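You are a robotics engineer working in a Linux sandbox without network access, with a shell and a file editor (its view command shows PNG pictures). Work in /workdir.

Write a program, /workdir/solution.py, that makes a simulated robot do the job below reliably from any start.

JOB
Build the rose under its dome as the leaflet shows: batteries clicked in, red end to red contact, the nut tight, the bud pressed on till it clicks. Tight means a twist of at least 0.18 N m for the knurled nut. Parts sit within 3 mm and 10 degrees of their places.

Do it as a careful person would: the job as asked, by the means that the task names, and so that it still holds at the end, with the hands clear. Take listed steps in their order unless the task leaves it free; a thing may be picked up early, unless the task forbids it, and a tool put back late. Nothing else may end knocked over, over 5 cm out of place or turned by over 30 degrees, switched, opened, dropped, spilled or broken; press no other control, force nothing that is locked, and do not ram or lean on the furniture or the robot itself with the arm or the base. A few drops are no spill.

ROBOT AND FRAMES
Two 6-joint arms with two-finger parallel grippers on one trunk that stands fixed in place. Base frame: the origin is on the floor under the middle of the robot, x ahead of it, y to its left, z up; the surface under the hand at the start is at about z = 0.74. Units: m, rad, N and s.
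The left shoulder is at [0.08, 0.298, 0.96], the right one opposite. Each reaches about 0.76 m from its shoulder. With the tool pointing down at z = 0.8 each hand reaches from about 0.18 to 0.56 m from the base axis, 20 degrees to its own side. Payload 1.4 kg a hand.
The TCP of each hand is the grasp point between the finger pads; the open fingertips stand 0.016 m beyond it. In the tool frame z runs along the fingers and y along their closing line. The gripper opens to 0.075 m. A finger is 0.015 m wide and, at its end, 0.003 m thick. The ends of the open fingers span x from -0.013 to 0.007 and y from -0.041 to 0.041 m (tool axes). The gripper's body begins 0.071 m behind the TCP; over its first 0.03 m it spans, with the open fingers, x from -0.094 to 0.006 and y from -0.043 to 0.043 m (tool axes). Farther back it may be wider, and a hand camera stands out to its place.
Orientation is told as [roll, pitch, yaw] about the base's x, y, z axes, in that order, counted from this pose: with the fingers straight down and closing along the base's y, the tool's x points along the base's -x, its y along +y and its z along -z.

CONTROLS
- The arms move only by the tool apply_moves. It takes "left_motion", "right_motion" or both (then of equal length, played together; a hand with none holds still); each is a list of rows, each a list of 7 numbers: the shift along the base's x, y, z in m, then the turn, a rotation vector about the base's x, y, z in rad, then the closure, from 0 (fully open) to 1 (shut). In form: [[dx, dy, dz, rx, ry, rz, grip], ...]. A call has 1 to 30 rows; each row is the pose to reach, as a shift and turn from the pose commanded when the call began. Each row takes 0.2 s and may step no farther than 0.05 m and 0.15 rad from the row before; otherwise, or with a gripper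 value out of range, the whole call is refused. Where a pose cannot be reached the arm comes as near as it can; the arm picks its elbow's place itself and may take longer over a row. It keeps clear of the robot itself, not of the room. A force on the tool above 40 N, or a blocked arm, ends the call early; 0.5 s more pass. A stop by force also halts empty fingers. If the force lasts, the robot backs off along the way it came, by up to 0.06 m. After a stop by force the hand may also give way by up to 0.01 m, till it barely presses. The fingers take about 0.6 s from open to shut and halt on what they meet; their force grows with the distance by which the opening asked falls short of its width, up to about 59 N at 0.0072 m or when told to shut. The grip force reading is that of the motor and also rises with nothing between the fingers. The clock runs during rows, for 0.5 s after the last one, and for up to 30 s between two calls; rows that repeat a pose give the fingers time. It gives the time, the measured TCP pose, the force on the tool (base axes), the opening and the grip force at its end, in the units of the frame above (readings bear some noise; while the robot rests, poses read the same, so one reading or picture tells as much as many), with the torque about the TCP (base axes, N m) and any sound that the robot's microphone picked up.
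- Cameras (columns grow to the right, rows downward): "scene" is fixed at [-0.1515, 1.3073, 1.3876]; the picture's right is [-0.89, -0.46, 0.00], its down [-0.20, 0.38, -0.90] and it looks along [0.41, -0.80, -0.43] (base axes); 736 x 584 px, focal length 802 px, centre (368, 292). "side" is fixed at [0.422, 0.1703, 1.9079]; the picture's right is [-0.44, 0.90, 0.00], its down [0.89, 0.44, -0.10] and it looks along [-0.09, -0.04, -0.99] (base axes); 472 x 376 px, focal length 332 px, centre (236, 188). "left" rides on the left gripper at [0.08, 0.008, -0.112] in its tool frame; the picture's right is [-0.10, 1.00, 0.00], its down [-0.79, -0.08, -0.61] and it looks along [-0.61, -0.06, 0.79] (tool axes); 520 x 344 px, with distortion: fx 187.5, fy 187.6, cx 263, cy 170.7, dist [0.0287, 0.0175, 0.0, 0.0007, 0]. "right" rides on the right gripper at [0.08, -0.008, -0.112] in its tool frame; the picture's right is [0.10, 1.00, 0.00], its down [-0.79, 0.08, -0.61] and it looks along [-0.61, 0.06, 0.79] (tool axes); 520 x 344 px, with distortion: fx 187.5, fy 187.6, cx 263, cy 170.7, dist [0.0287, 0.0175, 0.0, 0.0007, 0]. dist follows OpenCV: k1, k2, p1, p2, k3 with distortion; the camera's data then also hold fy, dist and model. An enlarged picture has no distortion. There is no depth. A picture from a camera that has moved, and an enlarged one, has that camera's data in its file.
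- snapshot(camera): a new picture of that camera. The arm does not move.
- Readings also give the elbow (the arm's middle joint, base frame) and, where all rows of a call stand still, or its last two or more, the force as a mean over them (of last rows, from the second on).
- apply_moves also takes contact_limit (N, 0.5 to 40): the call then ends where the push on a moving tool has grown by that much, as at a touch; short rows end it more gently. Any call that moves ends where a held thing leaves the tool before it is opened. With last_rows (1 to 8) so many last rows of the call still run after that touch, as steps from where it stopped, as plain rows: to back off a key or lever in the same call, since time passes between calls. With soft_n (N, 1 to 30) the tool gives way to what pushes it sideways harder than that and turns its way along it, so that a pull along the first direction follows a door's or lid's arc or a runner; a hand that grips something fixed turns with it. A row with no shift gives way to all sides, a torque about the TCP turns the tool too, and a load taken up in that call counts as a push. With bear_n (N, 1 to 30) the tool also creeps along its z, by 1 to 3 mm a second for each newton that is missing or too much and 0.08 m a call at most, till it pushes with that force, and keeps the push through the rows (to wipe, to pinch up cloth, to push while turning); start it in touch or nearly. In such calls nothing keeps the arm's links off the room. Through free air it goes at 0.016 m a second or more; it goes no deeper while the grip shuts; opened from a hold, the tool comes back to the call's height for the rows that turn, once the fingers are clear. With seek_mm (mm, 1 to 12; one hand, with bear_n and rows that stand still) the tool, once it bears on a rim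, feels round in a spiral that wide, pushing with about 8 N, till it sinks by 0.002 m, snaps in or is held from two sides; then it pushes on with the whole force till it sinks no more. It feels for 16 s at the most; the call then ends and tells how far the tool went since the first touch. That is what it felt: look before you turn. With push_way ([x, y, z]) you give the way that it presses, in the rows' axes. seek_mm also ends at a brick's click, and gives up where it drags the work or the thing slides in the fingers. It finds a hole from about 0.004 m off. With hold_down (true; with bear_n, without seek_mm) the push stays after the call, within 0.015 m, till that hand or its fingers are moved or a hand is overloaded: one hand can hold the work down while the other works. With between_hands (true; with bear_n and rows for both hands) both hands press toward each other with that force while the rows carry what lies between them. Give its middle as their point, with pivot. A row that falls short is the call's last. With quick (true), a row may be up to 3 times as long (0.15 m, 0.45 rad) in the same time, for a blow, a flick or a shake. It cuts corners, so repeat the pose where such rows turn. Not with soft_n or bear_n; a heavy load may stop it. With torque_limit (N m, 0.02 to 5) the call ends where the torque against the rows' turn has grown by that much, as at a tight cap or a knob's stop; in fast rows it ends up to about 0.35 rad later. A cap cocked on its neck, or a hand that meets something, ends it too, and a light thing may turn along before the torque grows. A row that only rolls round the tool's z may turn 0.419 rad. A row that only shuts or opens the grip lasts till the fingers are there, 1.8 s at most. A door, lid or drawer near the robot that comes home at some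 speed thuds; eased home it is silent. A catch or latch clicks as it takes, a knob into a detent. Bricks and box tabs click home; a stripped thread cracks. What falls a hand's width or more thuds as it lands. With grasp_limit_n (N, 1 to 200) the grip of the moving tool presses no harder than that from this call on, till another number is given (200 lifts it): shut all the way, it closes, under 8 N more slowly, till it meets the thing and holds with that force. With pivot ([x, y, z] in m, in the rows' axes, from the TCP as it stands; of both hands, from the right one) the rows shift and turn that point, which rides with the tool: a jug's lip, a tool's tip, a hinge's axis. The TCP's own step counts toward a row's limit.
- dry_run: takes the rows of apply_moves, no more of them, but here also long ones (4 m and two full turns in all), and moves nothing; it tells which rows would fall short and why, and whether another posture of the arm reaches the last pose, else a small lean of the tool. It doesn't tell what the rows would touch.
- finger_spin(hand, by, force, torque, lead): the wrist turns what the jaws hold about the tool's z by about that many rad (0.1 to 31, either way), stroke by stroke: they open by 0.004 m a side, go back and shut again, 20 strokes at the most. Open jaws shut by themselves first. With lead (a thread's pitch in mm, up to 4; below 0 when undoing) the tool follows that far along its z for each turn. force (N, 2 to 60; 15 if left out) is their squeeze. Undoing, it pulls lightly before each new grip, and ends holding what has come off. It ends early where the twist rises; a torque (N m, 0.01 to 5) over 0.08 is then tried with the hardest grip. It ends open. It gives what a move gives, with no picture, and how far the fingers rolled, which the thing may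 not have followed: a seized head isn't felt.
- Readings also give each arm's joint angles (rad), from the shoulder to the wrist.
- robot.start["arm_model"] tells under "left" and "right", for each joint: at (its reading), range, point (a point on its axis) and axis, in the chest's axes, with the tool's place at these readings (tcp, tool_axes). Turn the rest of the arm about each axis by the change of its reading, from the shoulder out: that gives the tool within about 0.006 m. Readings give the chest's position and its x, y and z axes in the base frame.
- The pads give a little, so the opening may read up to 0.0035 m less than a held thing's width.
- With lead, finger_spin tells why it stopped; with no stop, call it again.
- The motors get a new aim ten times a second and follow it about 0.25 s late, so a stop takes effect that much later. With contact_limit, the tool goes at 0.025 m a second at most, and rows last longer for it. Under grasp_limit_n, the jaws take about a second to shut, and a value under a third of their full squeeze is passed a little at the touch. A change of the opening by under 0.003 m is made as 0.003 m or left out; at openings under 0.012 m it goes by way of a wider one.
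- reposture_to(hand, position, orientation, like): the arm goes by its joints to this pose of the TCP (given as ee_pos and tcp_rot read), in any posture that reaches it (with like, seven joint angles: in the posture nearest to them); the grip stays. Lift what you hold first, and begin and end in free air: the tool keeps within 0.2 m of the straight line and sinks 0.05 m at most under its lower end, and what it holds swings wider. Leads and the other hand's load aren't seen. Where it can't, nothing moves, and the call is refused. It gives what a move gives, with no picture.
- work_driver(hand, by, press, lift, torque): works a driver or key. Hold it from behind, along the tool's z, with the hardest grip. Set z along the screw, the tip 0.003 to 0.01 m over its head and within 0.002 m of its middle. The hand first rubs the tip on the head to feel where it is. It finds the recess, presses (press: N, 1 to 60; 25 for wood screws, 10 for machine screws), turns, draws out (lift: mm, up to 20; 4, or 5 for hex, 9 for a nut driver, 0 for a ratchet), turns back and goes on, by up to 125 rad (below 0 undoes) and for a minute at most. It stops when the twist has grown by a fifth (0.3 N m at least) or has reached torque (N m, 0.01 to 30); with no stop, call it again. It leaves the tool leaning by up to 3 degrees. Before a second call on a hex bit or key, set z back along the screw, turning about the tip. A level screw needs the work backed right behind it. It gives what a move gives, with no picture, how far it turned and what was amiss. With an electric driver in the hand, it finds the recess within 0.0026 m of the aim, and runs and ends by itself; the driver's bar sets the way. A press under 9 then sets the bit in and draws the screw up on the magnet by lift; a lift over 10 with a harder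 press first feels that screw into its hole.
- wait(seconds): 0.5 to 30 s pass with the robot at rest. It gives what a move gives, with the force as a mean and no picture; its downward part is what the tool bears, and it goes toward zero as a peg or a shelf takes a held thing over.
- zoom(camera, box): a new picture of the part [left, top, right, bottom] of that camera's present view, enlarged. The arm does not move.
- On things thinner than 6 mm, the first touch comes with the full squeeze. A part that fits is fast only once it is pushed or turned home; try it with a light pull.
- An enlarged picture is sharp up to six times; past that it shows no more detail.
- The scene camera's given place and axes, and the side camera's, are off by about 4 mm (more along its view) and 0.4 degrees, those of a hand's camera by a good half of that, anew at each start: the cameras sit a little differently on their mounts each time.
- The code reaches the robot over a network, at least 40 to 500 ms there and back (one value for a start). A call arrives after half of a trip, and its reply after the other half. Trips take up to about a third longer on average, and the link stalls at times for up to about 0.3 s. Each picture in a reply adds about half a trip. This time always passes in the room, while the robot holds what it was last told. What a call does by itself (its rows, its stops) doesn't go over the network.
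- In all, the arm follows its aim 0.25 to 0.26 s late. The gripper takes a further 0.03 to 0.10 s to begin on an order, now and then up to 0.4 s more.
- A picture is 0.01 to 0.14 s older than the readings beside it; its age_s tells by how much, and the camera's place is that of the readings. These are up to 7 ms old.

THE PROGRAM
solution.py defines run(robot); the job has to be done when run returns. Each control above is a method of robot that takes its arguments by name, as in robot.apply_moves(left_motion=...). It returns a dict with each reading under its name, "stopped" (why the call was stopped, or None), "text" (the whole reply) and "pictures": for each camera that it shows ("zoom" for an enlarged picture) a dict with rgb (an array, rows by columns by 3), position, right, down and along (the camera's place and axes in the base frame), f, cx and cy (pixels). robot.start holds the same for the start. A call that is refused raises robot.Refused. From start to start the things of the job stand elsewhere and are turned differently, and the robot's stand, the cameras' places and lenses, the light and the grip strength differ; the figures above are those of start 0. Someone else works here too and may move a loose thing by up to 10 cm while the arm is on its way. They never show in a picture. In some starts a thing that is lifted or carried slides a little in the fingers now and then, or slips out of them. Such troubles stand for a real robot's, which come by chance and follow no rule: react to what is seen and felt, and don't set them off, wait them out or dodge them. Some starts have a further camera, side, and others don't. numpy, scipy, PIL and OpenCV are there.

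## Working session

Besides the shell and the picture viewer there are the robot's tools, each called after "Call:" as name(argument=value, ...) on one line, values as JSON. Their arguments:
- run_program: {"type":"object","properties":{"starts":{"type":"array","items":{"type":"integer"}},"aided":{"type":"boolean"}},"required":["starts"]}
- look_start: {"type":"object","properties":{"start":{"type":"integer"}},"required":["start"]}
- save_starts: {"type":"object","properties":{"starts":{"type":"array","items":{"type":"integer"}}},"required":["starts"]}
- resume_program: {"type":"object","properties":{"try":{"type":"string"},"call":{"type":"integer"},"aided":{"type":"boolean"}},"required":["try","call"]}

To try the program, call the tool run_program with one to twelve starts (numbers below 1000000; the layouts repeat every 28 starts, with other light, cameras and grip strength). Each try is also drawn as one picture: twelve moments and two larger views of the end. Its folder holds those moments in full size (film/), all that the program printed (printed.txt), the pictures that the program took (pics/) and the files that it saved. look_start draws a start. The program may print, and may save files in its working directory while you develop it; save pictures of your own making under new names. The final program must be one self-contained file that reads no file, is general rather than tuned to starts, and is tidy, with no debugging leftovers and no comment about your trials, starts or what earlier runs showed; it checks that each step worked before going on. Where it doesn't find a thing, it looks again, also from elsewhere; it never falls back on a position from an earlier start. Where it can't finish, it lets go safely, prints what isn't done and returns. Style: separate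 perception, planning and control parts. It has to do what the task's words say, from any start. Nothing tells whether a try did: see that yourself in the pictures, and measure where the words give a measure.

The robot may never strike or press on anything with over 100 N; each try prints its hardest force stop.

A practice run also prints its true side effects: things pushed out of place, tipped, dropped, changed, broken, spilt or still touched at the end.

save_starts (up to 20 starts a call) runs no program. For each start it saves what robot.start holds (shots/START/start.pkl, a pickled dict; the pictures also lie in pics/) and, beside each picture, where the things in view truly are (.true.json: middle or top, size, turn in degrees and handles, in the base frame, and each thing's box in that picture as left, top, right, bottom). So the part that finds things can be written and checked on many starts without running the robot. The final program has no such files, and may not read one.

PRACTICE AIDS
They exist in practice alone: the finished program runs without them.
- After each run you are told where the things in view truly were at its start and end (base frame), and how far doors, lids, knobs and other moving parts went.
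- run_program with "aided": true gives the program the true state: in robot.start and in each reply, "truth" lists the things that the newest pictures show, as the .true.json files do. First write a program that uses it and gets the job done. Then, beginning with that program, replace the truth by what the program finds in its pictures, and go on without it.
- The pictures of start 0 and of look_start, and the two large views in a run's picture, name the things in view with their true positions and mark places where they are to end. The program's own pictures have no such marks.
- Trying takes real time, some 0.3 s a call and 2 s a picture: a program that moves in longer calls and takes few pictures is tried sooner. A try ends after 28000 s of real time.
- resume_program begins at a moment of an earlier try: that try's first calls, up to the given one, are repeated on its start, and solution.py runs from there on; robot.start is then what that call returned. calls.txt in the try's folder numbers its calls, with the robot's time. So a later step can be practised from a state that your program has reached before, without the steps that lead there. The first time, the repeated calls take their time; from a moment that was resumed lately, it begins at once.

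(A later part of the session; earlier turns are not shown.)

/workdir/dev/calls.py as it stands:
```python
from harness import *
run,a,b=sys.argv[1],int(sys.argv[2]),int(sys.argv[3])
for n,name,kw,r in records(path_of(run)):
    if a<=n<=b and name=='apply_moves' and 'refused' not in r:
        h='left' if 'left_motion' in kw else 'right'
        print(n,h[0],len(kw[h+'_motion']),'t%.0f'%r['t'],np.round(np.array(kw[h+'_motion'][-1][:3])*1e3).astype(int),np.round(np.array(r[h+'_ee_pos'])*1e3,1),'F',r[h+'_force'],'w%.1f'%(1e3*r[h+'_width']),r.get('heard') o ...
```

View /workdir/tmp/a.jpg

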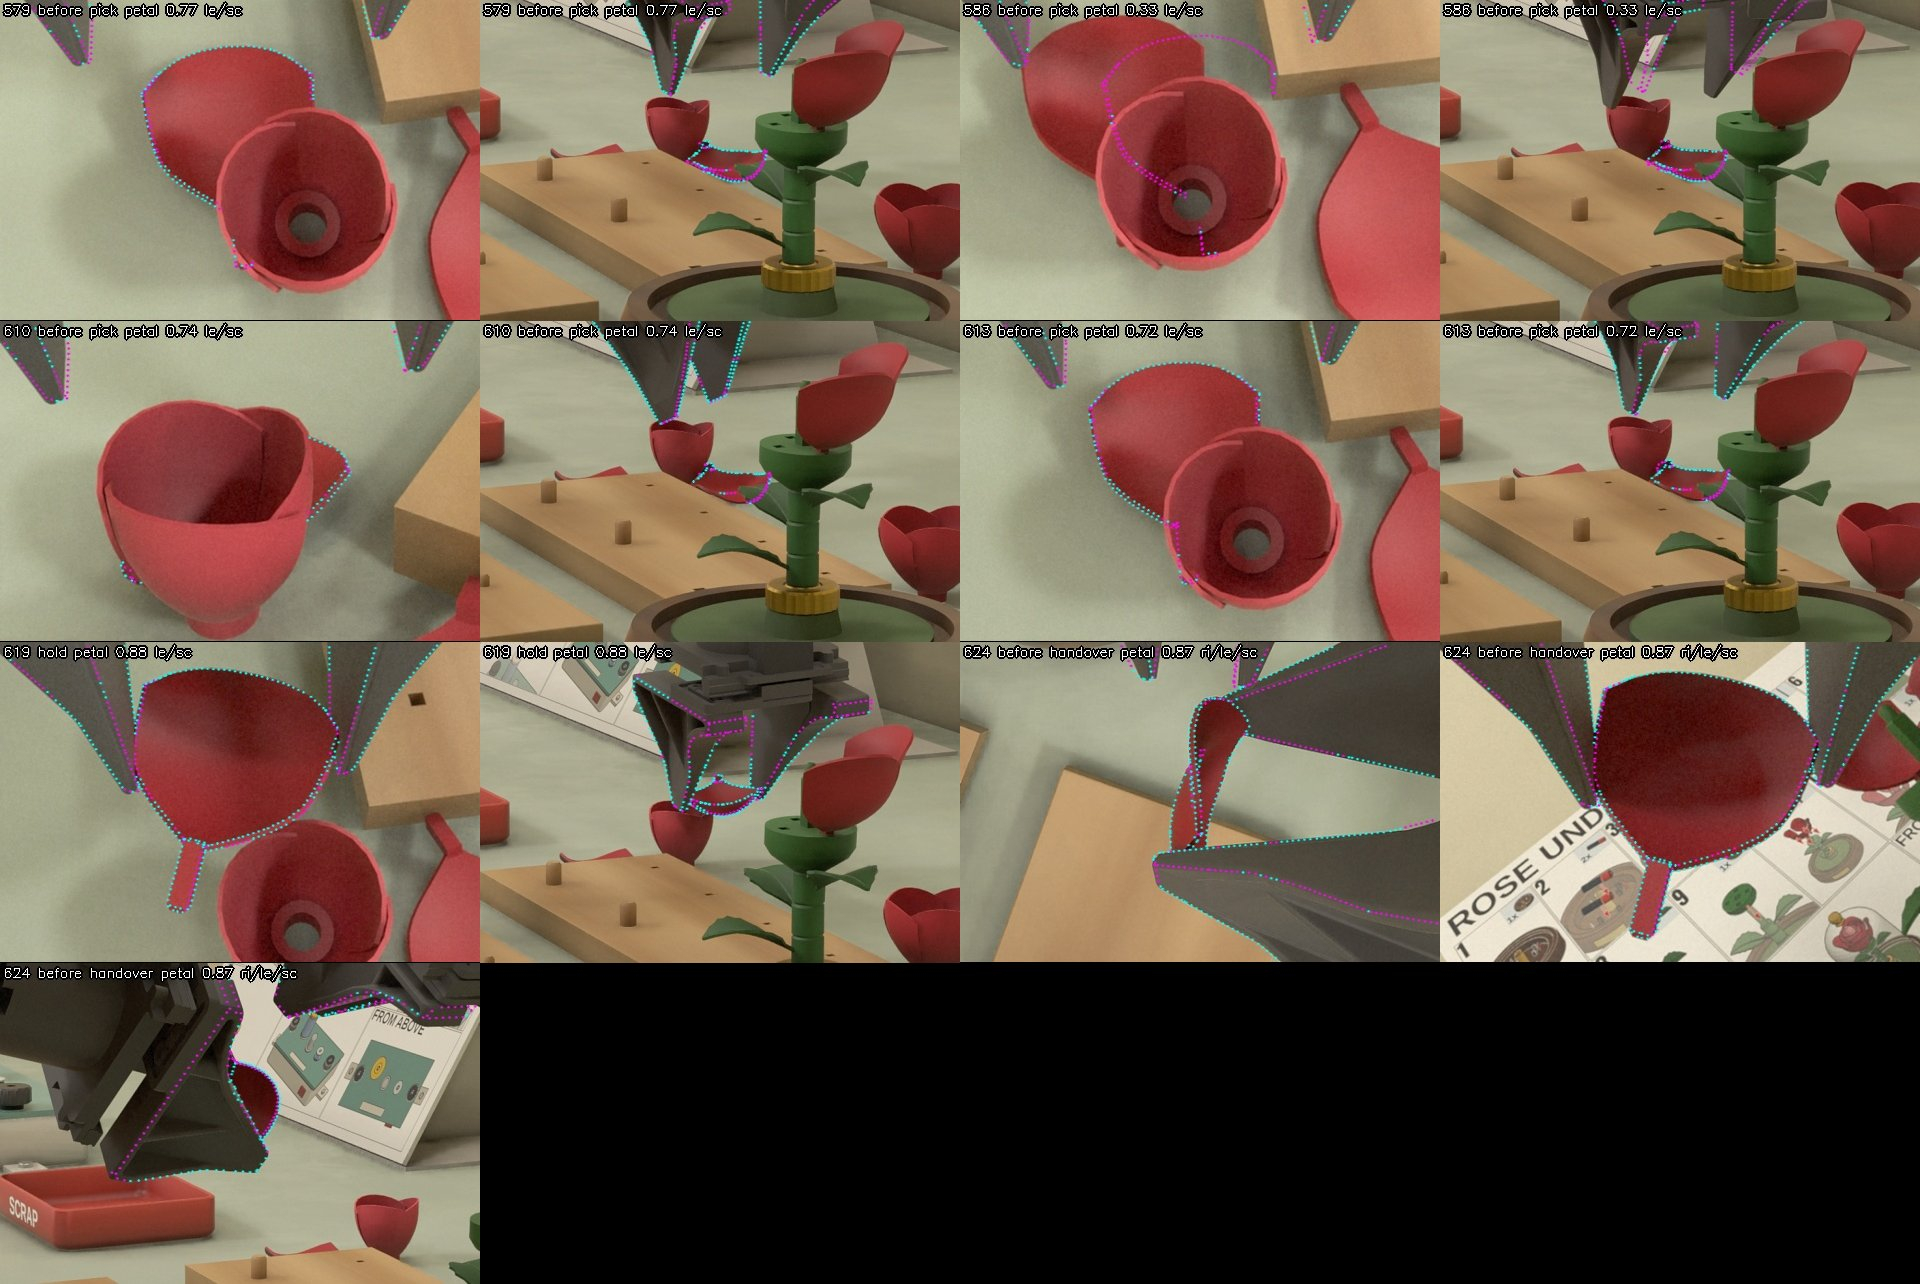

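```bash
cd /workdir/dev; export OMP_NUM_THREADS=1; python3 calls.py 036_start45 576 592 | cut -c1-230; cat ../src/sight.py ../src/skills.py
```

```text
577 l 11 t802 [ 237  247 -108] [601.7 264.3 812.8] F [-5.1, 0.1, 0.2] w58.0  
580 l 7 t805 [  5   5 -49] [605.4 266.7 778. ] F [5.0, -1.8, 5.8] w58.1  
581 l 4 t806 [ 3 -3 39] [605.7 267.1 788.6] F [5.3, -1.6, -0.7] w58.0  
582 l 6 t808 [-5 -9 26] [600.8 263.5 815.2] F [5.9, -0.9, -0.6] w58.0  
584 l 5 t811 [  1   5 -17] [608.9 264.9 814.6] F [-8.3, 1.4, 1.7] w58.0  
588 l 9 t815 [-105    5  164] [501.6 271.2 967.4] F [5.6, -0.8, 2.7] w58.0  
589 l 19 t819 [-241  115  198] [ 259.5  385.4 1168.7] F [1.2, -1.7, 1.2] w58.0  
590 r 4 t820 [-2  2 35] [ 436.6 -157.   958.2] F [-0.3, 0.0, -0.9] w10.0  
591 r 12 t824 [-212 -214  181] [ 226.1 -370.9 1148.9] F [1.5, 2.0, 2.3] w10.0  
592 l 11 t826 [ 241 -133 -181] [497.4 253.5 988. ] F [-2.3, 0.1, 0.8] w58.0  
import copy
import itertools
import numpy as np
from geometry import *
from kinematics import *
from shapes import *
from robotshape import *
from fitting import *
from spotting import *
from bench import *
from control import *
from cameras import *

# ----------------------------------------------------------------------------
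# Close looks: parts, what they go into and the hands, all fitted to the same pictures.
# ----------------------------------------------------------------------------
WIDE = (5 * MM, 2.5 * MM, 1.3 * MM, 0.8 * MM)
CERTAIN, LIKELY, POSSIBLE = 0.68, 0.52, 0.42
STANDING = spread([2 * MM, 2 * MM, 0.3 * MM], [3e-3, 3e-3, 2 * DEG])
ADRIFT = spread([8 * MM, 8 * MM, 0.3 * MM], [3e-3, 3e-3, 2 * DEG])
SLIDES = 12 * MM * np.array([0 * UP, X_AXIS, -X_AXIS, Y_AXIS, -Y_AXIS])
SEATED = spread([0.25 * MM, 0.25 * MM, 0.4 * MM], [1.2 * DEG, 1.2 * DEG, 2.5 * DEG])


def loose(kind, shift=4 * MM, angle=8 * DEG):
    return free_link(kind, np.eye(4), shift, angle).covariance


def built_doubts(thing):
    """The doubts about a built-in part and all that carries it."""
    return {thing: STANDING} if thing.holder is None else {**built_doubts(thing.holder), thing: SEATED}


def neighbour_doubts(bench, holder, spot):
    """The doubts about what carries a part, and about the other parts that it carries near this spot."""
    return {**built_doubts(holder), **{thing: SEATED for thing in bench.things
                                       if thing.holder is holder and np.linalg.norm(thing.middle - spot) < 0.035}}


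def marks_on(thing, below=np.inf):
    """A few points spread over a thing, up to this height over its lowest."""
    points = apply(thing.pose, thing.kind.mesh.scatter(4 * MM)[0])
    points = points[points[:, 2] < points[:, 2].min() + below]
    return points[::len(points) // 30 + 1]


def swung(thing):
    """Poses in the hand to which a part may have swung between the fingertips."""
    tips = pose((FINGERTIP - 4 * MM) * UP)
    return [tips @ at(pitch=angle) @ inverse(tips) @ thing.local for angle in ((4, -4, 9, -9) if thing.kind is DOME else (12, -12))]


def box(centre, radius):
    return centre + radius * np.vstack([np.eye(3), -np.eye(3)])


def hole_spin(view, base):
    """The angle by which the dark, square hole in the base's post shows turned against the base's pose; 0 if it is unclear."""
    across = np.arange(-6, 6.1, 0.25)
    cells = np.ravel(across[:, None] + 1j * across)
    points = apply(base.pose, np.column_stack([cells.real, cells.imag, np.full(len(cells), POST_TOP)]) * MM)
    light = view.sample(view.project(points)[None])[0].sum(1)
    hole, face = np.median(light[abs(cells) < 2]), np.median(light[abs(abs(cells) - 5.5) < 0.5])
    dark = cells[(light < (hole + face) / 2) & (abs(cells) < 5.8)]
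    if hole > 0.75 * face or not 0.75 < len(dark) * 0.25 ** 2 / 6.5 ** 2 < 1.3:
        return 0.0
    corners = (dark - dark.mean()) ** 4
    note("hole %.2f %.2f %.2f" % (hole / face, len(dark) / 16 / 42.25, abs(corners.sum()) / abs(corners).sum()))  # dev
    return np.angle(-corners.sum()) / 4 * (abs(corners.sum()) > 0.25 * abs(corners).sum())


class Look:
    """The outcome of a fit; nothing changes until it is adopted."""

    def __init__(self, fit, links, tools):
        self.fit, self.links, self.tools = fit, links, tools

    def agreement(self, *things):
        shares, counts = np.transpose([self.fit.agreement(self.links[thing]) for thing in things])
        return shares @ counts / max(counts.sum(), 25)

    def misplaced(self, thing):
        """Whether the things that were fitted beside this one should show, but do not."""
        others = [other for other in self.links if other is not thing]
        return sum(self.fit.agreement(self.links[other])[1] for other in others) > 60 and self.agreement(*others) < 0.35

    def adopt(self):
        for thing, link in self.links.items():
            thing.local = link.pose
        return self

    def correction(self, arm):
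        """What turns a pose among the things into the pose that this arm has to be sent to."""
        stance = next(stance for stance in self.tools if stance.model is arm.model)
        return stance.tool @ inverse(self.tools[stance].pose)


class Sight:
    def __init__(self, rig, cameras, bench):
        self.rig, self.cameras, self.bench = rig, cameras, bench

    def eye(self, camera):
        return self.cameras.lens(camera).pose[:3, 3]

    def worth(self, lens, marks, eyes, stances):
        """How much a camera adds to the views of these marks that were had from these other places."""
        middle = marks.mean(0)
        way = lens.pose[:3, 3] - middle
        clear = lens.inside(lens.project(marks), 8) & (way @ lens.pose[:3, 2] < 0)
        if not clear.any():
            return 0.0
        others = [thing.shape for thing in self.bench.things if np.linalg.norm(thing.middle - middle) > 0.03]
        clear &= ~meets(lens, marks, others + robot_shapes(stances), 5 * MM)[0]
        crossing = min((np.linalg.norm(np.cross(unit(way), unit(eye - middle))) for eye in eyes), default=1)
        return min(1, lens.focal * SHARPEST_ZOOM * MM / np.linalg.norm(way) / 2.5) * clear.mean() * crossing

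    def witnesses(self, main, marks):
        """The other cameras with their worth, the best first."""
        worths = {camera: self.worth(self.cameras.lens(camera), marks, [self.eye(main)], self.rig.stances())
                  for camera in self.cameras.lenses if camera != main}
        return sorted(worths.items(), key=lambda entry: -entry[1])

    def worth_from(self, hand, joints, marks, eyes):
        """The worth that this hand's camera would have at another posture."""
        model = self.rig.arms[hand].model
        stances = {**self.rig.stances(), hand: Stance(model, joints - model.values[model.ZERO], np.zeros(6), 0.02)}
        lens = copy.copy(self.cameras.lens(hand))
        lens.links = [Link(model.forward(joints) @ model.camera_in_tool)]
        return self.worth(lens, marks, eyes, stances)

    def pictures(self, main, marks, points, more=1):
        """Enlarged pictures that hold these points, from the main camera and those that add most on the marks."""
        cameras = [main] + [camera for camera, worth in self.witnesses(main, marks)[:more] if worth > 0.12]
        views = [self.cameras.enlarge(camera, points) for camera in cameras]
        return [view for view in views if view]

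    def examine(self, views, doubts, reaches=WIDE, guesses=None):
        """Fits these things, each within its doubt of where it is on its holder, or of a guess at that."""
        tools = self.cameras.calibration.place(views)
        links = {thing: Link((guesses or {}).get(thing, thing.local), doubt) for thing, doubt in doubts.items()}

        def chain(holder, view):
            if holder is None:
                return []
            if not isinstance(holder, Thing):
                return [tools[view.stances[holder.hand]]]
            return chain(holder.holder, view) + [links.get(holder) or Link(holder.local)]

        middle = np.mean([thing.middle for thing in doubts], 0)
        sightings = [(view, thing.kind.mesh, chain(thing, view)) for view in views for thing in doubts]
        sightings += [(view, fingers_shape(stance.width), [tools[stance]]) for view in views for stance in view.stances.values()
                      if np.linalg.norm(stance.tool[:3, 3] - middle) < 0.25]
        scenery = {view: self.bench.scenery(middle, *doubts) + robot_shapes(view.stances, False) for view in views}
        return Look(Fit(sightings, scenery.get).solve(reaches), links, tools)

    def anchor(self, views, doubts):
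        """As examine; if the base, with what is built on it, has slid, it is followed."""
        look, base = self.examine(views, doubts), next((thing for thing in doubts if thing.kind is BASE), None)
        built = [thing for thing in doubts if thing is base or thing.holder in doubts]
        if base and look.agreement(*built) < LIKELY:
            for shift in SLIDES:
                wide = self.examine(views, {**doubts, base: ADRIFT}, (12 * MM, 8 * MM, *WIDE), {base: shifted(base.local, shift)})
                note("slid?", shift, "%.2f %.2f" % (look.agreement(*built), wide.agreement(*built)), wide.links[base].pose[:3, 3] - base.local[:3, 3])  # dev
                if wide.agreement(*built) > max(LIKELY, look.agreement(*built) + 0.15):
                    base.local = wide.links[base].pose
                    return self.examine(views, doubts)
        return look

    def locate(self, views, thing, doubts, guesses=()):
        """As anchor; if the thing is not surely where it is expected, these guesses and the poses near it are tried."""

        def trials():
            yield from guesses
            holder = thing.pose @ inverse(thing.local)
            for found in itertools.islice(nearby_poses(thing.kind, thing.pose, views, self.bench.scenery(thing.middle, thing)), 5):
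                yield inverse(holder) @ found

        best = self.anchor(views, doubts)
        merit = best.agreement(thing) + 0.04
        for guess in trials() if merit < CERTAIN + 0.04 else ():
            look = self.examine(views, {**doubts, thing: loose(thing.kind)}, WIDE, {thing: guess})
            if look.agreement(thing) > merit:
                best, merit = look, look.agreement(thing)
                if merit > CERTAIN + 0.08:
                    break
        return best
import itertools
from contextlib import suppress
import numpy as np
from geometry import *
from kinematics import *
from shapes import *
from control import *
from collision import *
from grasps import *
from planner import *
from sight import *
from leaflet import *

# ----------------------------------------------------------------------------
# Picking up, handing over and setting down.
# ----------------------------------------------------------------------------
GRIP_FORCES = {LARGE_RING: 20, SMALL_RING: 20, PETAL: 40}
WEIGHTS = {DOME: 1.8}
DRAG_FORCE = 3
EMPTY = 0.4 * MM
LOOKOUTS = np.array(list(itertools.product((0.22, 0.36, 0.5), (-0.1, 0.08, 0.26, 0.44, 0.6), (0.98, 1.1))))


class Missing(Trouble):
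    """A thing is not where it was thought to be."""

    def __init__(self, thing):
        super().__init__(f"the {thing.kind.name} is not where it was")
        self.thing = thing


class Hands:
    """What the two hands do with one part at a time."""

    def __init__(self, rig, sight, bench):
        self.rig, self.sight, self.bench, self.arms = rig, sight, bench, rig.arms
        self.grasp = None

    def load(self, hand):
        return next((thing for thing in self.bench.things if thing.holder is self.arms[hand]), None)

    def body(self, hand, joints=None, first=0):
        arm, load = self.arms[hand], self.load(hand)
        return arm_balls(arm.model, arm.joints if joints is None else joints, arm.width,
                         load and load_balls(load.kind, load.local), fine=False, first=first)

    def router(self, hand, opening=0.0):
        arm, load = self.arms[hand], self.load(hand)
        obstacles = Obstacles.of([thing.shape for thing in self.bench.things if thing is not load],
                                 self.body(OTHER[hand])[:, :3])
        return Router(arm.model, obstacles, max(arm.width, opening), load and load_balls(load.kind, load.local))

    def travel(self, hand, joints, opening=None):
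        """Moves a hand to a posture, clear of everything; tells whether there was a way."""
        arm, load = self.arms[hand], self.load(hand)
        if abs(joints - arm.joints).max() < 0.06 and opening is None:
            return True
        router = self.router(hand, opening or 0.0)
        if router.width > arm.width + 4 * MM and router.room(arm.joints) < 4 * MM:
            for higher in router.raised(arm.joints, 0.05):
                self.travel(hand, higher)
        path = router.route(arm.joints, joints)
        if path:
            self.rig.follow({hand: path}, 0.6 if load and load.kind is DOME else 1.0, opening)
            self.rig.regain(hand)
        return bool(path)

    def rise(self, hand, height=None):
        """Lifts a hand straight up: so far, or else until it is higher than anything on the bench."""
        arm = self.arms[hand]
        height = height or TABLE_HEIGHT + 0.22 - arm.pose[2, 3]
        router = self.router(hand)
        router.ends = [(arm.joints, router.room(arm.joints))]
        for higher in router.raised(arm.joints, height) if height > 0.01 else ():
            if router.clear(arm.joints, higher):
                self.rig.follow({hand: [higher]}, 0.7)

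    def park(self, hand):
        """Takes a hand out of the way; the other one goes first if it has to."""
        if not (self.travel(hand, PARKED) or self.travel(OTHER[hand], PARKED) and self.travel(hand, PARKED)):
            raise Trouble(f"no clear way for the {hand} arm")

    def reach(self, hand, tool, opening=None):
        """Brings a hand to a pose; the other one makes way if it is empty."""
        joints, other = self.arms[hand].model.solve(tool), OTHER[hand]
        if self.arms[hand].model.slack(joints) < -0.01:
            raise Trouble(f"the {hand} arm cannot reach there")
        crowded = not self.load(other) and Obstacles([self.body(other)[:, :3]]).room(self.body(hand, joints), 0.09) < 0.08
        if crowded or not self.travel(hand, joints, opening):
            if not self.load(other):
                self.park(other)
            if not self.travel(hand, joints, opening):
                raise Trouble(f"no clear way for the {hand} arm")

    def post(self, hand, marks, eyes, better_than=0.0):
        """Takes a hand's camera to where it adds most to the views of these marks from these places, if there is such a place."""
        arm = self.arms[hand]
        spots = LOOKOUTS * (1, arm.chain.side, 1)
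        tools = np.array([pose(spot, frame(way, np.cross(UP, way))) @ turn(UP, roll)
                          for spot, way in zip(spots, marks.mean(0) - spots) for roll in (-0.9, 0, 0.9)])
        postures = arm.model.solve(tools[strain(arm.model, tools, 0.12) < np.inf])
        router, other = self.router(hand), Obstacles([self.body(OTHER[hand])[:, :3]])
        merits = np.array([self.sight.worth_from(hand, joints, marks, eyes) - 0.12 * abs(joints - arm.joints) @ Router.WEIGHTS
                           for joints in postures])
        return any(other.room(self.body(hand, joints), 0.07) > 0.06 and router.room(joints) > Router.MARGIN - MM
                   and self.travel(hand, joints) for joints in postures[np.argsort(-merits)[:sum(merits > better_than)]])

    def watch(self, main, marks, wanted=0.45):
        """Posts the other hand's camera where it sees these marks from a second side, if no camera does."""
        best = self.sight.witnesses(main, marks)[0][1]
        if best < wanted:
            self.post(OTHER[main], marks, [self.sight.eye(main)], best)

    def held(self, thing):
        """The grasp by which a part is now held."""
        width = np.clip(self.grasp.width, thing.holder.width, thing.holder.width + 3.5 * MM)
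        return Grasp(thing.kind, inverse(thing.local), width, places=self.grasp.places, passes=self.grasp.passes)

    def take(self, hand, thing, grasp):
        """Shuts the fingers on a part; tells whether they found it."""
        arm = self.arms[hand]
        with suppress(Trouble):
            self.rig.shut(hand, GRIP_FORCES.get(thing.kind, 200) / (2 if thing.kind is PETAL and grasp.width > 0.02 else 1))
        note("shut", arm.width, self.rig.reply[hand + "_grip_force"])  # dev
        return arm.width > EMPTY and abs(arm.width - grasp.width) < (5 if grasp.places else 15) * MM

    def check_hold(self, thing):
        """Finds how the part sits in the fingers; tells whether it was seen there."""
        arm, points = thing.holder, box(thing.middle, thing.kind.mesh.radius + 5 * MM)
        if arm.width < EMPTY:
            thing.put_on(None, thing.pose)
            arm.weight = 0.0
            raise Missing(thing)
        for others in (1, 3):
            views = self.sight.pictures(arm.hand, marks_on(thing), points, others)
            look = self.sight.locate(views, thing, {thing: loose(thing.kind, 2 * MM)}, swung(thing))
            note("hold", look, thing)  # dev
            if look.agreement(thing) > POSSIBLE:
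                return bool(look.adopt())
            self.watch(arm.hand, marks_on(thing), 1.0)
        return False

    def close_in(self, hand, goal):
        """Brings the open fingers round a part; if they end up aside, they go back and come again."""
        arm, start, aim = self.arms[hand], self.arms[hand].pose, goal
        for tolerance in (2.2 * MM, 2.6 * MM, 3.2 * MM):
            self.rig.glide(hand, backed(aim, 0.02), aim)
            miss = apply(goal, FINGERTIP * UP) - apply(arm.pose, FINGERTIP * UP)
            note("at grasp", -miss, "elbow %.2f" % arm.joints[2])  # dev
            if np.linalg.norm(miss) < tolerance:
                return
            self.rig.glide(hand, backed(aim, 0.02))
            if np.linalg.norm(miss) > 7 * MM:
                break
            aim = shifted(aim, 0.5 * miss)
        self.rig.glide(hand, start)
        raise Trouble(f"something is in the way of the {hand} hand")

    def spot(self, hand, thing):
        """Finds a part that lies before this hand; gives the look."""
        views = self.sight.pictures(hand, marks_on(thing), box(thing.middle, thing.kind.mesh.radius + 8 * MM))
        doubts = {thing: loose(thing.kind, 2 * MM, 5 * DEG)}
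        look = self.sight.locate(views, thing, doubts)
        note("before pick", look, thing)  # dev
        if thing.kind is STEM and thing.pose[2, 2] < 0.7:
            reverse = look.links[thing].pose @ at(z=112, pitch=180)
            look = max(look, self.sight.examine(views, doubts, guesses={thing: reverse}), key=lambda look: look.agreement(thing))
            note("either way", look, thing)  # dev
        if look.agreement(thing) < POSSIBLE:
            raise Missing(thing)
        return look.adopt()

    def approach(self, thing, move):
        self.reach(move.hand, backed(move.tool, STANDOFF), move.opening)
        return self.spot(move.hand, thing)

    def pick(self, thing, move, look, height=LIFT):
        hand, arm = move.hand, self.arms[move.hand]
        if abs(arm.width - move.opening) > 2 * MM:
            self.rig.open_to(hand, move.opening)
        goal = look.correction(arm) @ move.tool
        self.close_in(hand, goal)
        miss = difference(arm.pose, goal)[:3] @ goal[:3, :3] * (1, 0, 1)
        if not self.take(hand, thing, move.grasp):
            self.let_go(hand, thing, move.opening)
            raise Trouble(f"the fingers missed the {thing.kind.name}")
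        self.grasp, arm.weight, thing.failures = move.grasp, WEIGHTS.get(thing.kind, 0.0), ()
        thing.put_on(arm, arm.pose @ pose(-miss) @ inverse(move.grasp.settled) @ inverse(move.part) @ thing.pose)
        self.rig.glide(hand, *self.lifts(arm, height))
        self.check_hold(thing)

    def drag(self, thing, move, look, shift):
        arm = self.arms[move.hand]
        goal = look.correction(arm) @ move.tool
        self.rig.glide(arm.hand, shifted(backed(goal, 0.01), 6 * MM * UP), goal)
        note("on it", difference(arm.pose, goal))  # dev
        self.rig.wipe(arm.hand, shifted(goal, shift), DRAG_FORCE)
        note("dragged", difference(arm.pose, shifted(goal, shift)))  # dev
        thing.pose, thing.failures = shifted(thing.pose, shift), ()
        self.rig.glide(arm.hand, shifted(arm.pose, 0.012 * UP), shifted(backed(arm.pose, 0.03), 0.02 * UP))
        self.spot(arm.hand, thing)

    def lifts(self, arm, height):
        """The poses by which a part is lifted clear; it is drawn in if the arm is at full stretch."""
        first = arm.eased(shifted(arm.pose, (height - LIFT / 2) * UP))
        inward = unit((arm.chain.foot - first[:3, 3]) * (1, 1, 0))
        tops = np.array([shifted(first, LIFT / 2 * (UP + inward * share)) for share in (0, 0.5, 1, 2)])
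        return [first, *tops[arm.model.slack(arm.model.solve(tops)) > 0.02][:1]]

    def let_go(self, hand, thing, opening):
        """Opens the fingers and draws them back until they are clear of the part."""
        arm = self.arms[hand]
        self.rig.unload(hand)
        self.rig.open_to(hand, opening)
        part, back = Obstacles([surface(*thing.shape)]), backed(arm.pose, 0.02)
        for distance in (0.03, 0.045, 0.06, 0.08):
            if arm.model.slack(arm.model.solve(backed(arm.pose, distance))) > 0:
                back = backed(arm.pose, distance)
                if part.room(moved(back, hand_balls(0.0, False))) > 8 * MM:
                    break
        self.rig.glide(hand, back, speed=0.4)

    def hand_over(self, thing, move):
        giver, taker = thing.holder, self.arms[move.hand]
        self.reach(giver.hand, move.part @ inverse(thing.local))
        self.reach(taker.hand, backed(thing.pose @ move.grasp.pose, STANDOFF), move.opening)
        points = box(thing.middle, thing.kind.mesh.radius + 8 * MM)
        look = self.sight.locate(self.sight.pictures(taker.hand, marks_on(thing), points, 2), thing,
                                 {thing: loose(thing.kind, 1.5 * MM, 4 * DEG)})
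        note("before handover", look, thing)  # dev
        if look.agreement(thing) < POSSIBLE:
            raise Trouble(f"the {thing.kind.name} is not seen in the fingers")
        look.adopt()
        self.close_in(taker.hand, look.correction(taker) @ inverse(look.correction(giver)) @ thing.pose @ move.grasp.pose)
        if not self.take(taker.hand, thing, move.grasp):
            self.let_go(taker.hand, thing, move.opening)
            raise Trouble(f"the {taker.hand} hand missed the {thing.kind.name}")
        opening, self.grasp = self.grasp.width + 12 * MM, move.grasp
        thing.put_on(taker, taker.pose @ inverse(move.grasp.settled))
        self.let_go(giver.hand, thing, opening)
        self.check_hold(thing)

    def set_down(self, thing, move):
        arm = thing.holder
        goal = move.part @ inverse(thing.local)
        self.reach(arm.hand, shifted(goal, LIFT * UP))
        self.rig.glide(arm.hand, shifted(goal, -1.5 * MM * UP))
        thing.put_on(None, move.part)
        thing.stages += (move.part,)
        self.let_go(arm.hand, thing, move.opening)
```

```bash
cd /workdir; cat src/control.py src/armmodel.py
```

```text
import re
from contextlib import suppress
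import numpy as np
from scipy.spatial.transform import Rotation
from geometry import *
from kinematics import *
from armmodel import *
from robotshape import *

# ----------------------------------------------------------------------------
# Rows for the arms, with their errors and their friction made up for.
# ----------------------------------------------------------------------------
FRICTION, FRICTION_BY_LOAD = np.array([[3.6, 1.5, 6.0, 4.3, 4.8, 4.5], [0, 1.15, 0, 0, 8.0, 0]]) * 1e-3
SAG, SAG_BY_LOAD = np.array([[-0.4, 0.8, -2.5, 1.8, 0, 0], [0, -0.28, 0, 0, -3.0, 0]]) * 1e-3
ROW_SHIFT, ROW_TURN, ROW_JOINT = 0.044, 0.13, 0.25
MOST_ROWS = 30
MOST_GIVE = 0.1
LEANS = np.array([np.eye(4)] + [turn(axis, angle * DEG) for angle in (0.5, 1, 2, 3, 4.5, 6, 8)
                                for axis in [UP, -UP, *[(np.cos(way), np.sin(way), 0) for way in np.arange(12) * 30 * DEG]]])


def note(*words):  # dev
    pass  # dev


class Trouble(Exception):
    """A step did not go as planned."""


class Stance:
    """How an arm stands at rest: its readings, how far they lag the command, and its opening."""

    def __init__(self, model, joints, lag, width):
        self.model, self.joints, self.lag, self.width = model, joints, lag, width

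    @property
    def true_joints(self):
        return self.joints + self.model.joint_errors(self.joints, self.lag)

    @property
    def tool(self):
        return self.model.tool(self.joints, self.lag)


class Arm:
    """What is known of one arm and what it was last told."""

    def __init__(self, model, reply):
        self.model, self.hand, self.chain = model, model.hand, model.chain
        self.command, self.command_known = read_tool(reply, self.hand), False
        self.closure, self.weight = 0.0, 0.0
        self.read(reply)

    def read(self, reply):
        self.reading = list(reply[self.hand + "_joint angles"])
        joints = read_joints(reply, self.hand)
        lag = self.chain.solve(self.command) - joints
        self.command_known &= abs(lag).max() < 0.07
        self.stance = Stance(self.model, joints, np.nan_to_num(lag), reply[self.hand + "_width"])

    @property
    def pose(self):
        return self.stance.tool

    @property
    def joints(self):
        return self.stance.true_joints

    @property
    def width(self):
        return self.stance.width

    def opening(self, width):
        """Sets the opening for the rows to come."""
        self.closure = float(np.clip(1 - width / FULL_OPENING, 0, 1))

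    def lags(self, joints, push):
        """How far the joints lag while the tool pushes with this force, and how much more as they move."""
        weight = self.model.weight_torques(joints)
        pushing = self.chain.jacobian(joints)[:3].T @ (push + self.weight * UP)
        return SAG + SAG_BY_LOAD * weight + pushing / JOINT_STIFFNESS, FRICTION + FRICTION_BY_LOAD * abs(weight - pushing)

    def commands(self, path, pushes=None):
        """Poses to command so that the true joints pass these angles in turn, with the tool pushing so."""
        before, poses = self.joints, []
        standing, friction = self.lags(before, np.zeros(3))
        drag = np.clip((self.stance.lag - standing) / friction, -1, 1)
        for joints, push in zip(path, np.broadcast_to(0.0 if pushes is None else pushes, (len(path), 3))):
            drag = np.clip(drag + (joints - before) / 0.002, -1, 1)
            standing, friction = self.lags(joints, push)
            lag = standing + drag * friction
            readings = joints - self.model.joint_errors(joints - self.model.values[self.model.ZERO], lag)
            poses.append(self.chain.forward(readings + lag))
            before = joints
        return poses

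    def paced(self, path, speed):
        """The joint angles for each row along a path from where the arm stands; speed 1 is the fastest."""
        corners = np.vstack([self.joints, path])
        parts = np.ceil(abs(np.diff(corners, axis=0)).max(1) / 0.03 + 1e-9).astype(int)
        dense = np.vstack([np.linspace(a, b, n, endpoint=False) for a, b, n in zip(corners, corners[1:], parts)]
                          + [corners[-1]])
        tools = self.chain.forward(dense)
        steps = np.max([np.linalg.norm(np.diff(tools[:, :3, 3], axis=0), axis=1) / ROW_SHIFT,
                        turn_angles(tools[1:], tools[:-1]) / ROW_TURN,
                        abs(np.diff(dense, axis=0)).max(1) / ROW_JOINT], 0)
        way = np.r_[0, np.cumsum(steps + 1e-9)] / speed
        shares = np.r_[0.5, np.ones(max(0, int(np.ceil(way[-1] - 1.5)))), 0.65, 0.3, 0.1]
        marks = np.cumsum(shares) / shares.sum() * way[-1]
        return np.column_stack([np.interp(marks, way, angles) for angles in dense.T])

    def within_limits(self, poses):
        """These commands, with more put in where a row would be too long."""
        rows = [self.command]
        for goal in poses:
            step = difference(goal, rows[-1])
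            parts = int(max(np.linalg.norm(step[:3]) / 0.049, np.linalg.norm(step[3:]) / 0.147)) + 1
            rows += [*between(rows[-1], goal, parts + 1)[1:-1], goal] if parts > 1 else [goal]
        return rows[1:]

    def eased(self, tool, pivot=FINGERTIP * UP):
        """The pose, leant about a point in its frame by as little as brings it within reach."""
        centre = pose(apply(tool, pivot))
        tools = centre @ LEANS @ inverse(centre) @ tool
        return tools[np.argmax(self.model.slack(self.model.solve(tools)) > 0.01)]

    def line(self, tools):
        """The joint angles on straight lines from where the tool is through these poses."""
        corners = [self.pose, *tools]
        path = self.model.solve(np.vstack([between(a, b, 9)[1:] for a, b in zip(corners, corners[1:])]))
        if self.model.slack(path).min() < -0.01:
            raise Trouble(f"the {self.hand} arm cannot reach there")
        return path


class Rig:
    """The robot's controls; clicked tells whether a click has been heard since it was last cleared."""

    def __init__(self, robot, models):
        self.robot, self.reply = robot, robot.start
        self.arms = {hand: Arm(models[hand], robot.start) for hand in HANDS}
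        self.clicked = False

    def call(self, name, **arguments):
        try:
            self.reply = getattr(self.robot, name)(**arguments)
        except self.robot.Refused as refusal:
            raise Trouble(str(refusal))
        self.clicked |= bool(re.search("snap|click", str(self.reply.get("heard"))))
        return self.reply

    def read(self, hands):
        for hand in hands:
            self.arms[hand].read(self.reply)

    def stances(self):
        return {hand: arm.stance for hand, arm in self.arms.items()}

    def play(self, poses, opening=None, **options):
        """Commands these poses for each hand, a row each; the fingers go to the opening once the hand is under way."""
        poses = {hand: self.arms[hand].within_limits(goals) for hand, goals in poses.items()}
        count = max(map(len, poses.values()))
        for first in range(0, count, MOST_ROWS):
            motions, ends = {}, {}
            for hand, row_poses in poses.items():
                arm = self.arms[hand]
                rows = motions[hand + "_motion"] = []
                for row in range(first, min(count, first + MOST_ROWS)):
                    ends[hand] = row_poses[min(row, len(row_poses) - 1)]
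                    if opening is not None and row == min(4, count // 2):
                        arm.opening(opening)
                    rows.append([*map(float, difference(ends[hand], arm.command)), arm.closure])
            stopped = self.call("apply_moves", **motions, **options)["stopped"]
            if stopped:
                for hand, arm in self.arms.items():
                    arm.command, arm.command_known = read_tool(self.reply, hand), False
                self.read(HANDS)
                raise Trouble(stopped)
            for hand in poses:
                self.arms[hand].command = ends[hand]
            self.read(poses)

    def regain(self, hand):
        """Makes the commanded pose known again; only in free air."""
        arm = self.arms[hand]
        if not arm.command_known:
            angles = Rotation.from_matrix(arm.command[:3, :3] @ TOOL_DOWN).as_euler("xyz")
            before = arm.pose  # dev
            with suppress(Trouble):
                self.call("reposture_to", hand=hand, position=arm.command[:3, 3].tolist(), orientation=angles.tolist(),
                          like=arm.reading)
                arm.command_known = True
            self.read([hand])
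            note("regain", hand, difference(arm.pose, before), arm.command_known)  # dev

    def follow(self, paths, speed=1.0, opening=None):
        """Moves the hands along paths of true joint angles."""
        self.play({hand: self.arms[hand].commands(self.arms[hand].paced(path, speed)) for hand, path in paths.items()}, opening)

    def glide(self, hand, *tools, speed=0.3):
        """Moves the tool in straight lines through these poses."""
        self.follow({hand: self.arms[hand].line(tools)}, speed)

    def trim(self, hand, goal, point, within):
        """Corrects the tool until this point in its frame lies where it would at the goal."""
        arm, aim = self.arms[hand], goal
        for _ in range(3):
            miss = apply(goal, point) - apply(arm.pose, point)
            if np.linalg.norm(miss * (1, 1, 0.5)) < within:
                return
            self.glide(hand, aim)
            aim = shifted(aim, 0.6 * (apply(goal, point) - apply(arm.pose, point)))

    def press(self, hand, goal, force):
        """Goes to a pose, pushes there with this force and eases off; gives the tool's pose at the height of the push."""
        arm = self.arms[hand]
        joints, rows = arm.line([goal])[-1], int(np.linalg.norm(force) / 4) + 2
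        ramp = np.r_[np.linspace(0, 1, rows + 1)[1:], 1][:, None] * force
        self.play({hand: arm.commands(np.r_[np.linspace(arm.joints, joints, rows + 1)[1:], [joints]], ramp)})
        pressed = arm.pose
        self.play({hand: arm.commands([arm.joints] * (rows // 2), np.linspace(force, 0 * force, rows // 2 + 1)[1:])})
        return pressed

    def wipe(self, hand, goal, force):
        """Presses down where the tool is, moves to the goal against the friction, and eases off."""
        arm = self.arms[hand]
        path = arm.paced(arm.line([goal]), 0.2)
        push = force * (0.4 * unit(goal[:3, 3] - arm.pose[:3, 3]) - UP)
        pushes = [*np.linspace(0 * UP, -force * UP, 3), *[push] * len(path), -force * UP, 0 * UP]
        self.play({hand: arm.commands([*[arm.joints] * 3, *path, *path[[-1, -1]]], np.array(pushes))})

    def unload(self, hand):
        """Stops making up for the weight of what the hand has set down."""
        arm = self.arms[hand]
        if arm.weight:
            self.play({hand: arm.commands([arm.joints] * 2, [arm.weight / 2 * -UP, arm.weight * -UP])})
            arm.weight = 0.0

    def open_to(self, hand, width):
        self.play({hand: [self.arms[hand].command]}, width)

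    def shut(self, hand, force=200):
        self.arms[hand].closure = 1.0
        self.play({hand: [self.arms[hand].command]}, grasp_limit_n=force)
import numpy as np
from geometry import *
from kinematics import *

# ----------------------------------------------------------------------------
# Where an arm truly is, given what its motors read.
# ----------------------------------------------------------------------------
JOINT_STIFFNESS = np.array([80.0, 80.0, 80.0, 10.0, 10.0, 10.0])
LINK_MASSES = np.array([1.47, 0.98, 0.47, 0.40, 0.70])
JOINT_SCATTER = np.array([1.1, 0.6, 0.6, 0.6, 0.8, 0.8]) * 1e-3


def camera_mount(side):
    axes = np.array([[-0.0973 * side, 0.9953, 0.0], [-0.7873, -0.077 * side, -0.6117]])
    return pose([0.0796, 0.0079 * side, -0.1115], frame(np.cross(*axes), axes[1]))


class ArmModel:
    """An arm with its errors: camera seat, joint zeros, flex, play and the seat of its foot."""

    SEAT, ZERO, FLEX, PLAY, LAG, FOOT = (slice(6 * i, 6 * i + 6) for i in range(6))
    USUAL = np.r_[np.zeros(12), [0, 0.8, 1.0, 5.0, 8.0, 0], [0, 0, 0, 1.5, 1.5, 0],
                  [-300, -60, -50, -50, -100, -130], np.zeros(6)] * 1e-3
    DOUBT = np.r_[[2.5, 2.5, 4, 4, 4, 4], [20, 20, 20, 35, 30, 30], [0.01, 0.4, 0.6, 2, 4, 0.01],
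                  [0.01, 0.01, 0.01, 1.5, 1.5, 0.01], [100, 40, 30, 30, 60, 60], [15, 15, 15, 15, 15, 0.01]] * 1e-3

    def __init__(self, hand):
        self.hand = hand
        self.chain = CHAINS[hand]
        self.mount = camera_mount(self.chain.side)
        self.values, self.expected, self.doubt = self.USUAL.copy(), self.USUAL.copy(), np.diag(self.DOUBT ** 2)

    @property
    def foot(self):
        shift = self.values[self.FOOT]
        return pose(self.chain.foot + shift[:3], rotation(shift[3:])) @ pose(-self.chain.foot)

    @property
    def camera_in_tool(self):
        seat = self.values[self.SEAT]
        return self.mount @ pose(seat[:3], rotation(seat[3:]))

    def weight_torques(self, joints):
        points, axes, tool = self.chain.links(joints)
        centres = np.vstack([(points[1:5] + points[2:6]) / 2, apply(tool, [-0.044, 0, -0.09])])
        arms = centres[None] - points[:, None]
        carried = np.arange(6)[:, None] <= np.arange(1, 6)[None]
        moments = np.cross(arms, -9.81 * UP) * (LINK_MASSES * carried)[..., None]
        return (moments.sum(1) * axes).sum(1)

    def terms(self, joints, lag):
        """Matrix that turns the zero, flex, play and lag values into joint errors."""
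        torque = self.weight_torques(joints)
        lag = np.clip(lag, [-0.007, -0.06, -0.06, -0.06, -0.02, -0.02], [0.007, 0.06, 0.06, 0.06, 0.02, 0.02])
        return np.hstack([np.eye(6), np.diag(torque), np.diag(np.tanh(torque / 0.03)), np.diag(lag)])

    def joint_errors(self, joints, lag):
        return self.terms(joints, lag) @ self.values[self.ZERO.start:self.LAG.stop]

    def tool(self, joints, lag):
        """True tool pose at these readings; lag is the command less the reading."""
        return self.foot @ self.chain.forward(joints + self.joint_errors(joints, lag))

    def solve(self, tools):
        """The true joint angles for these tool poses."""
        return self.chain.solve(inverse(self.foot) @ tools)

    def forward(self, joints):
        return self.foot @ self.chain.forward(joints)

    def slack(self, joints):
        """How far both the true angles and their readings stand from the joints' ends."""
        return np.minimum(self.chain.slack(joints), self.chain.slack(joints - self.values[self.ZERO]))

    def give(self, joints, push):
        """How far the command has to lie beyond the tool for it to push so."""
        slopes = self.chain.jacobian(joints)[:3]
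        return np.linalg.norm(slopes @ (slopes.T @ push / JOINT_STIFFNESS))

    def camera(self, joints, lag):
        """True camera pose, and how it changes with the model's values and with the joints."""
        terms = self.terms(joints, lag)
        true = joints + terms @ self.values[self.ZERO.start:self.LAG.stop]
        placed = self.chain.forward(true) @ self.camera_in_tool
        by_joints = self.chain.jacobian(true, placed[:3, 3])
        by_foot = np.eye(6)
        by_foot[:3, 3:] = -skew(placed[:3, 3] - self.chain.foot)
        by_seat = np.kron(np.eye(2), placed[:3, :3])
        return self.foot @ placed, np.hstack([by_seat, by_joints @ terms, by_foot]), by_joints
```

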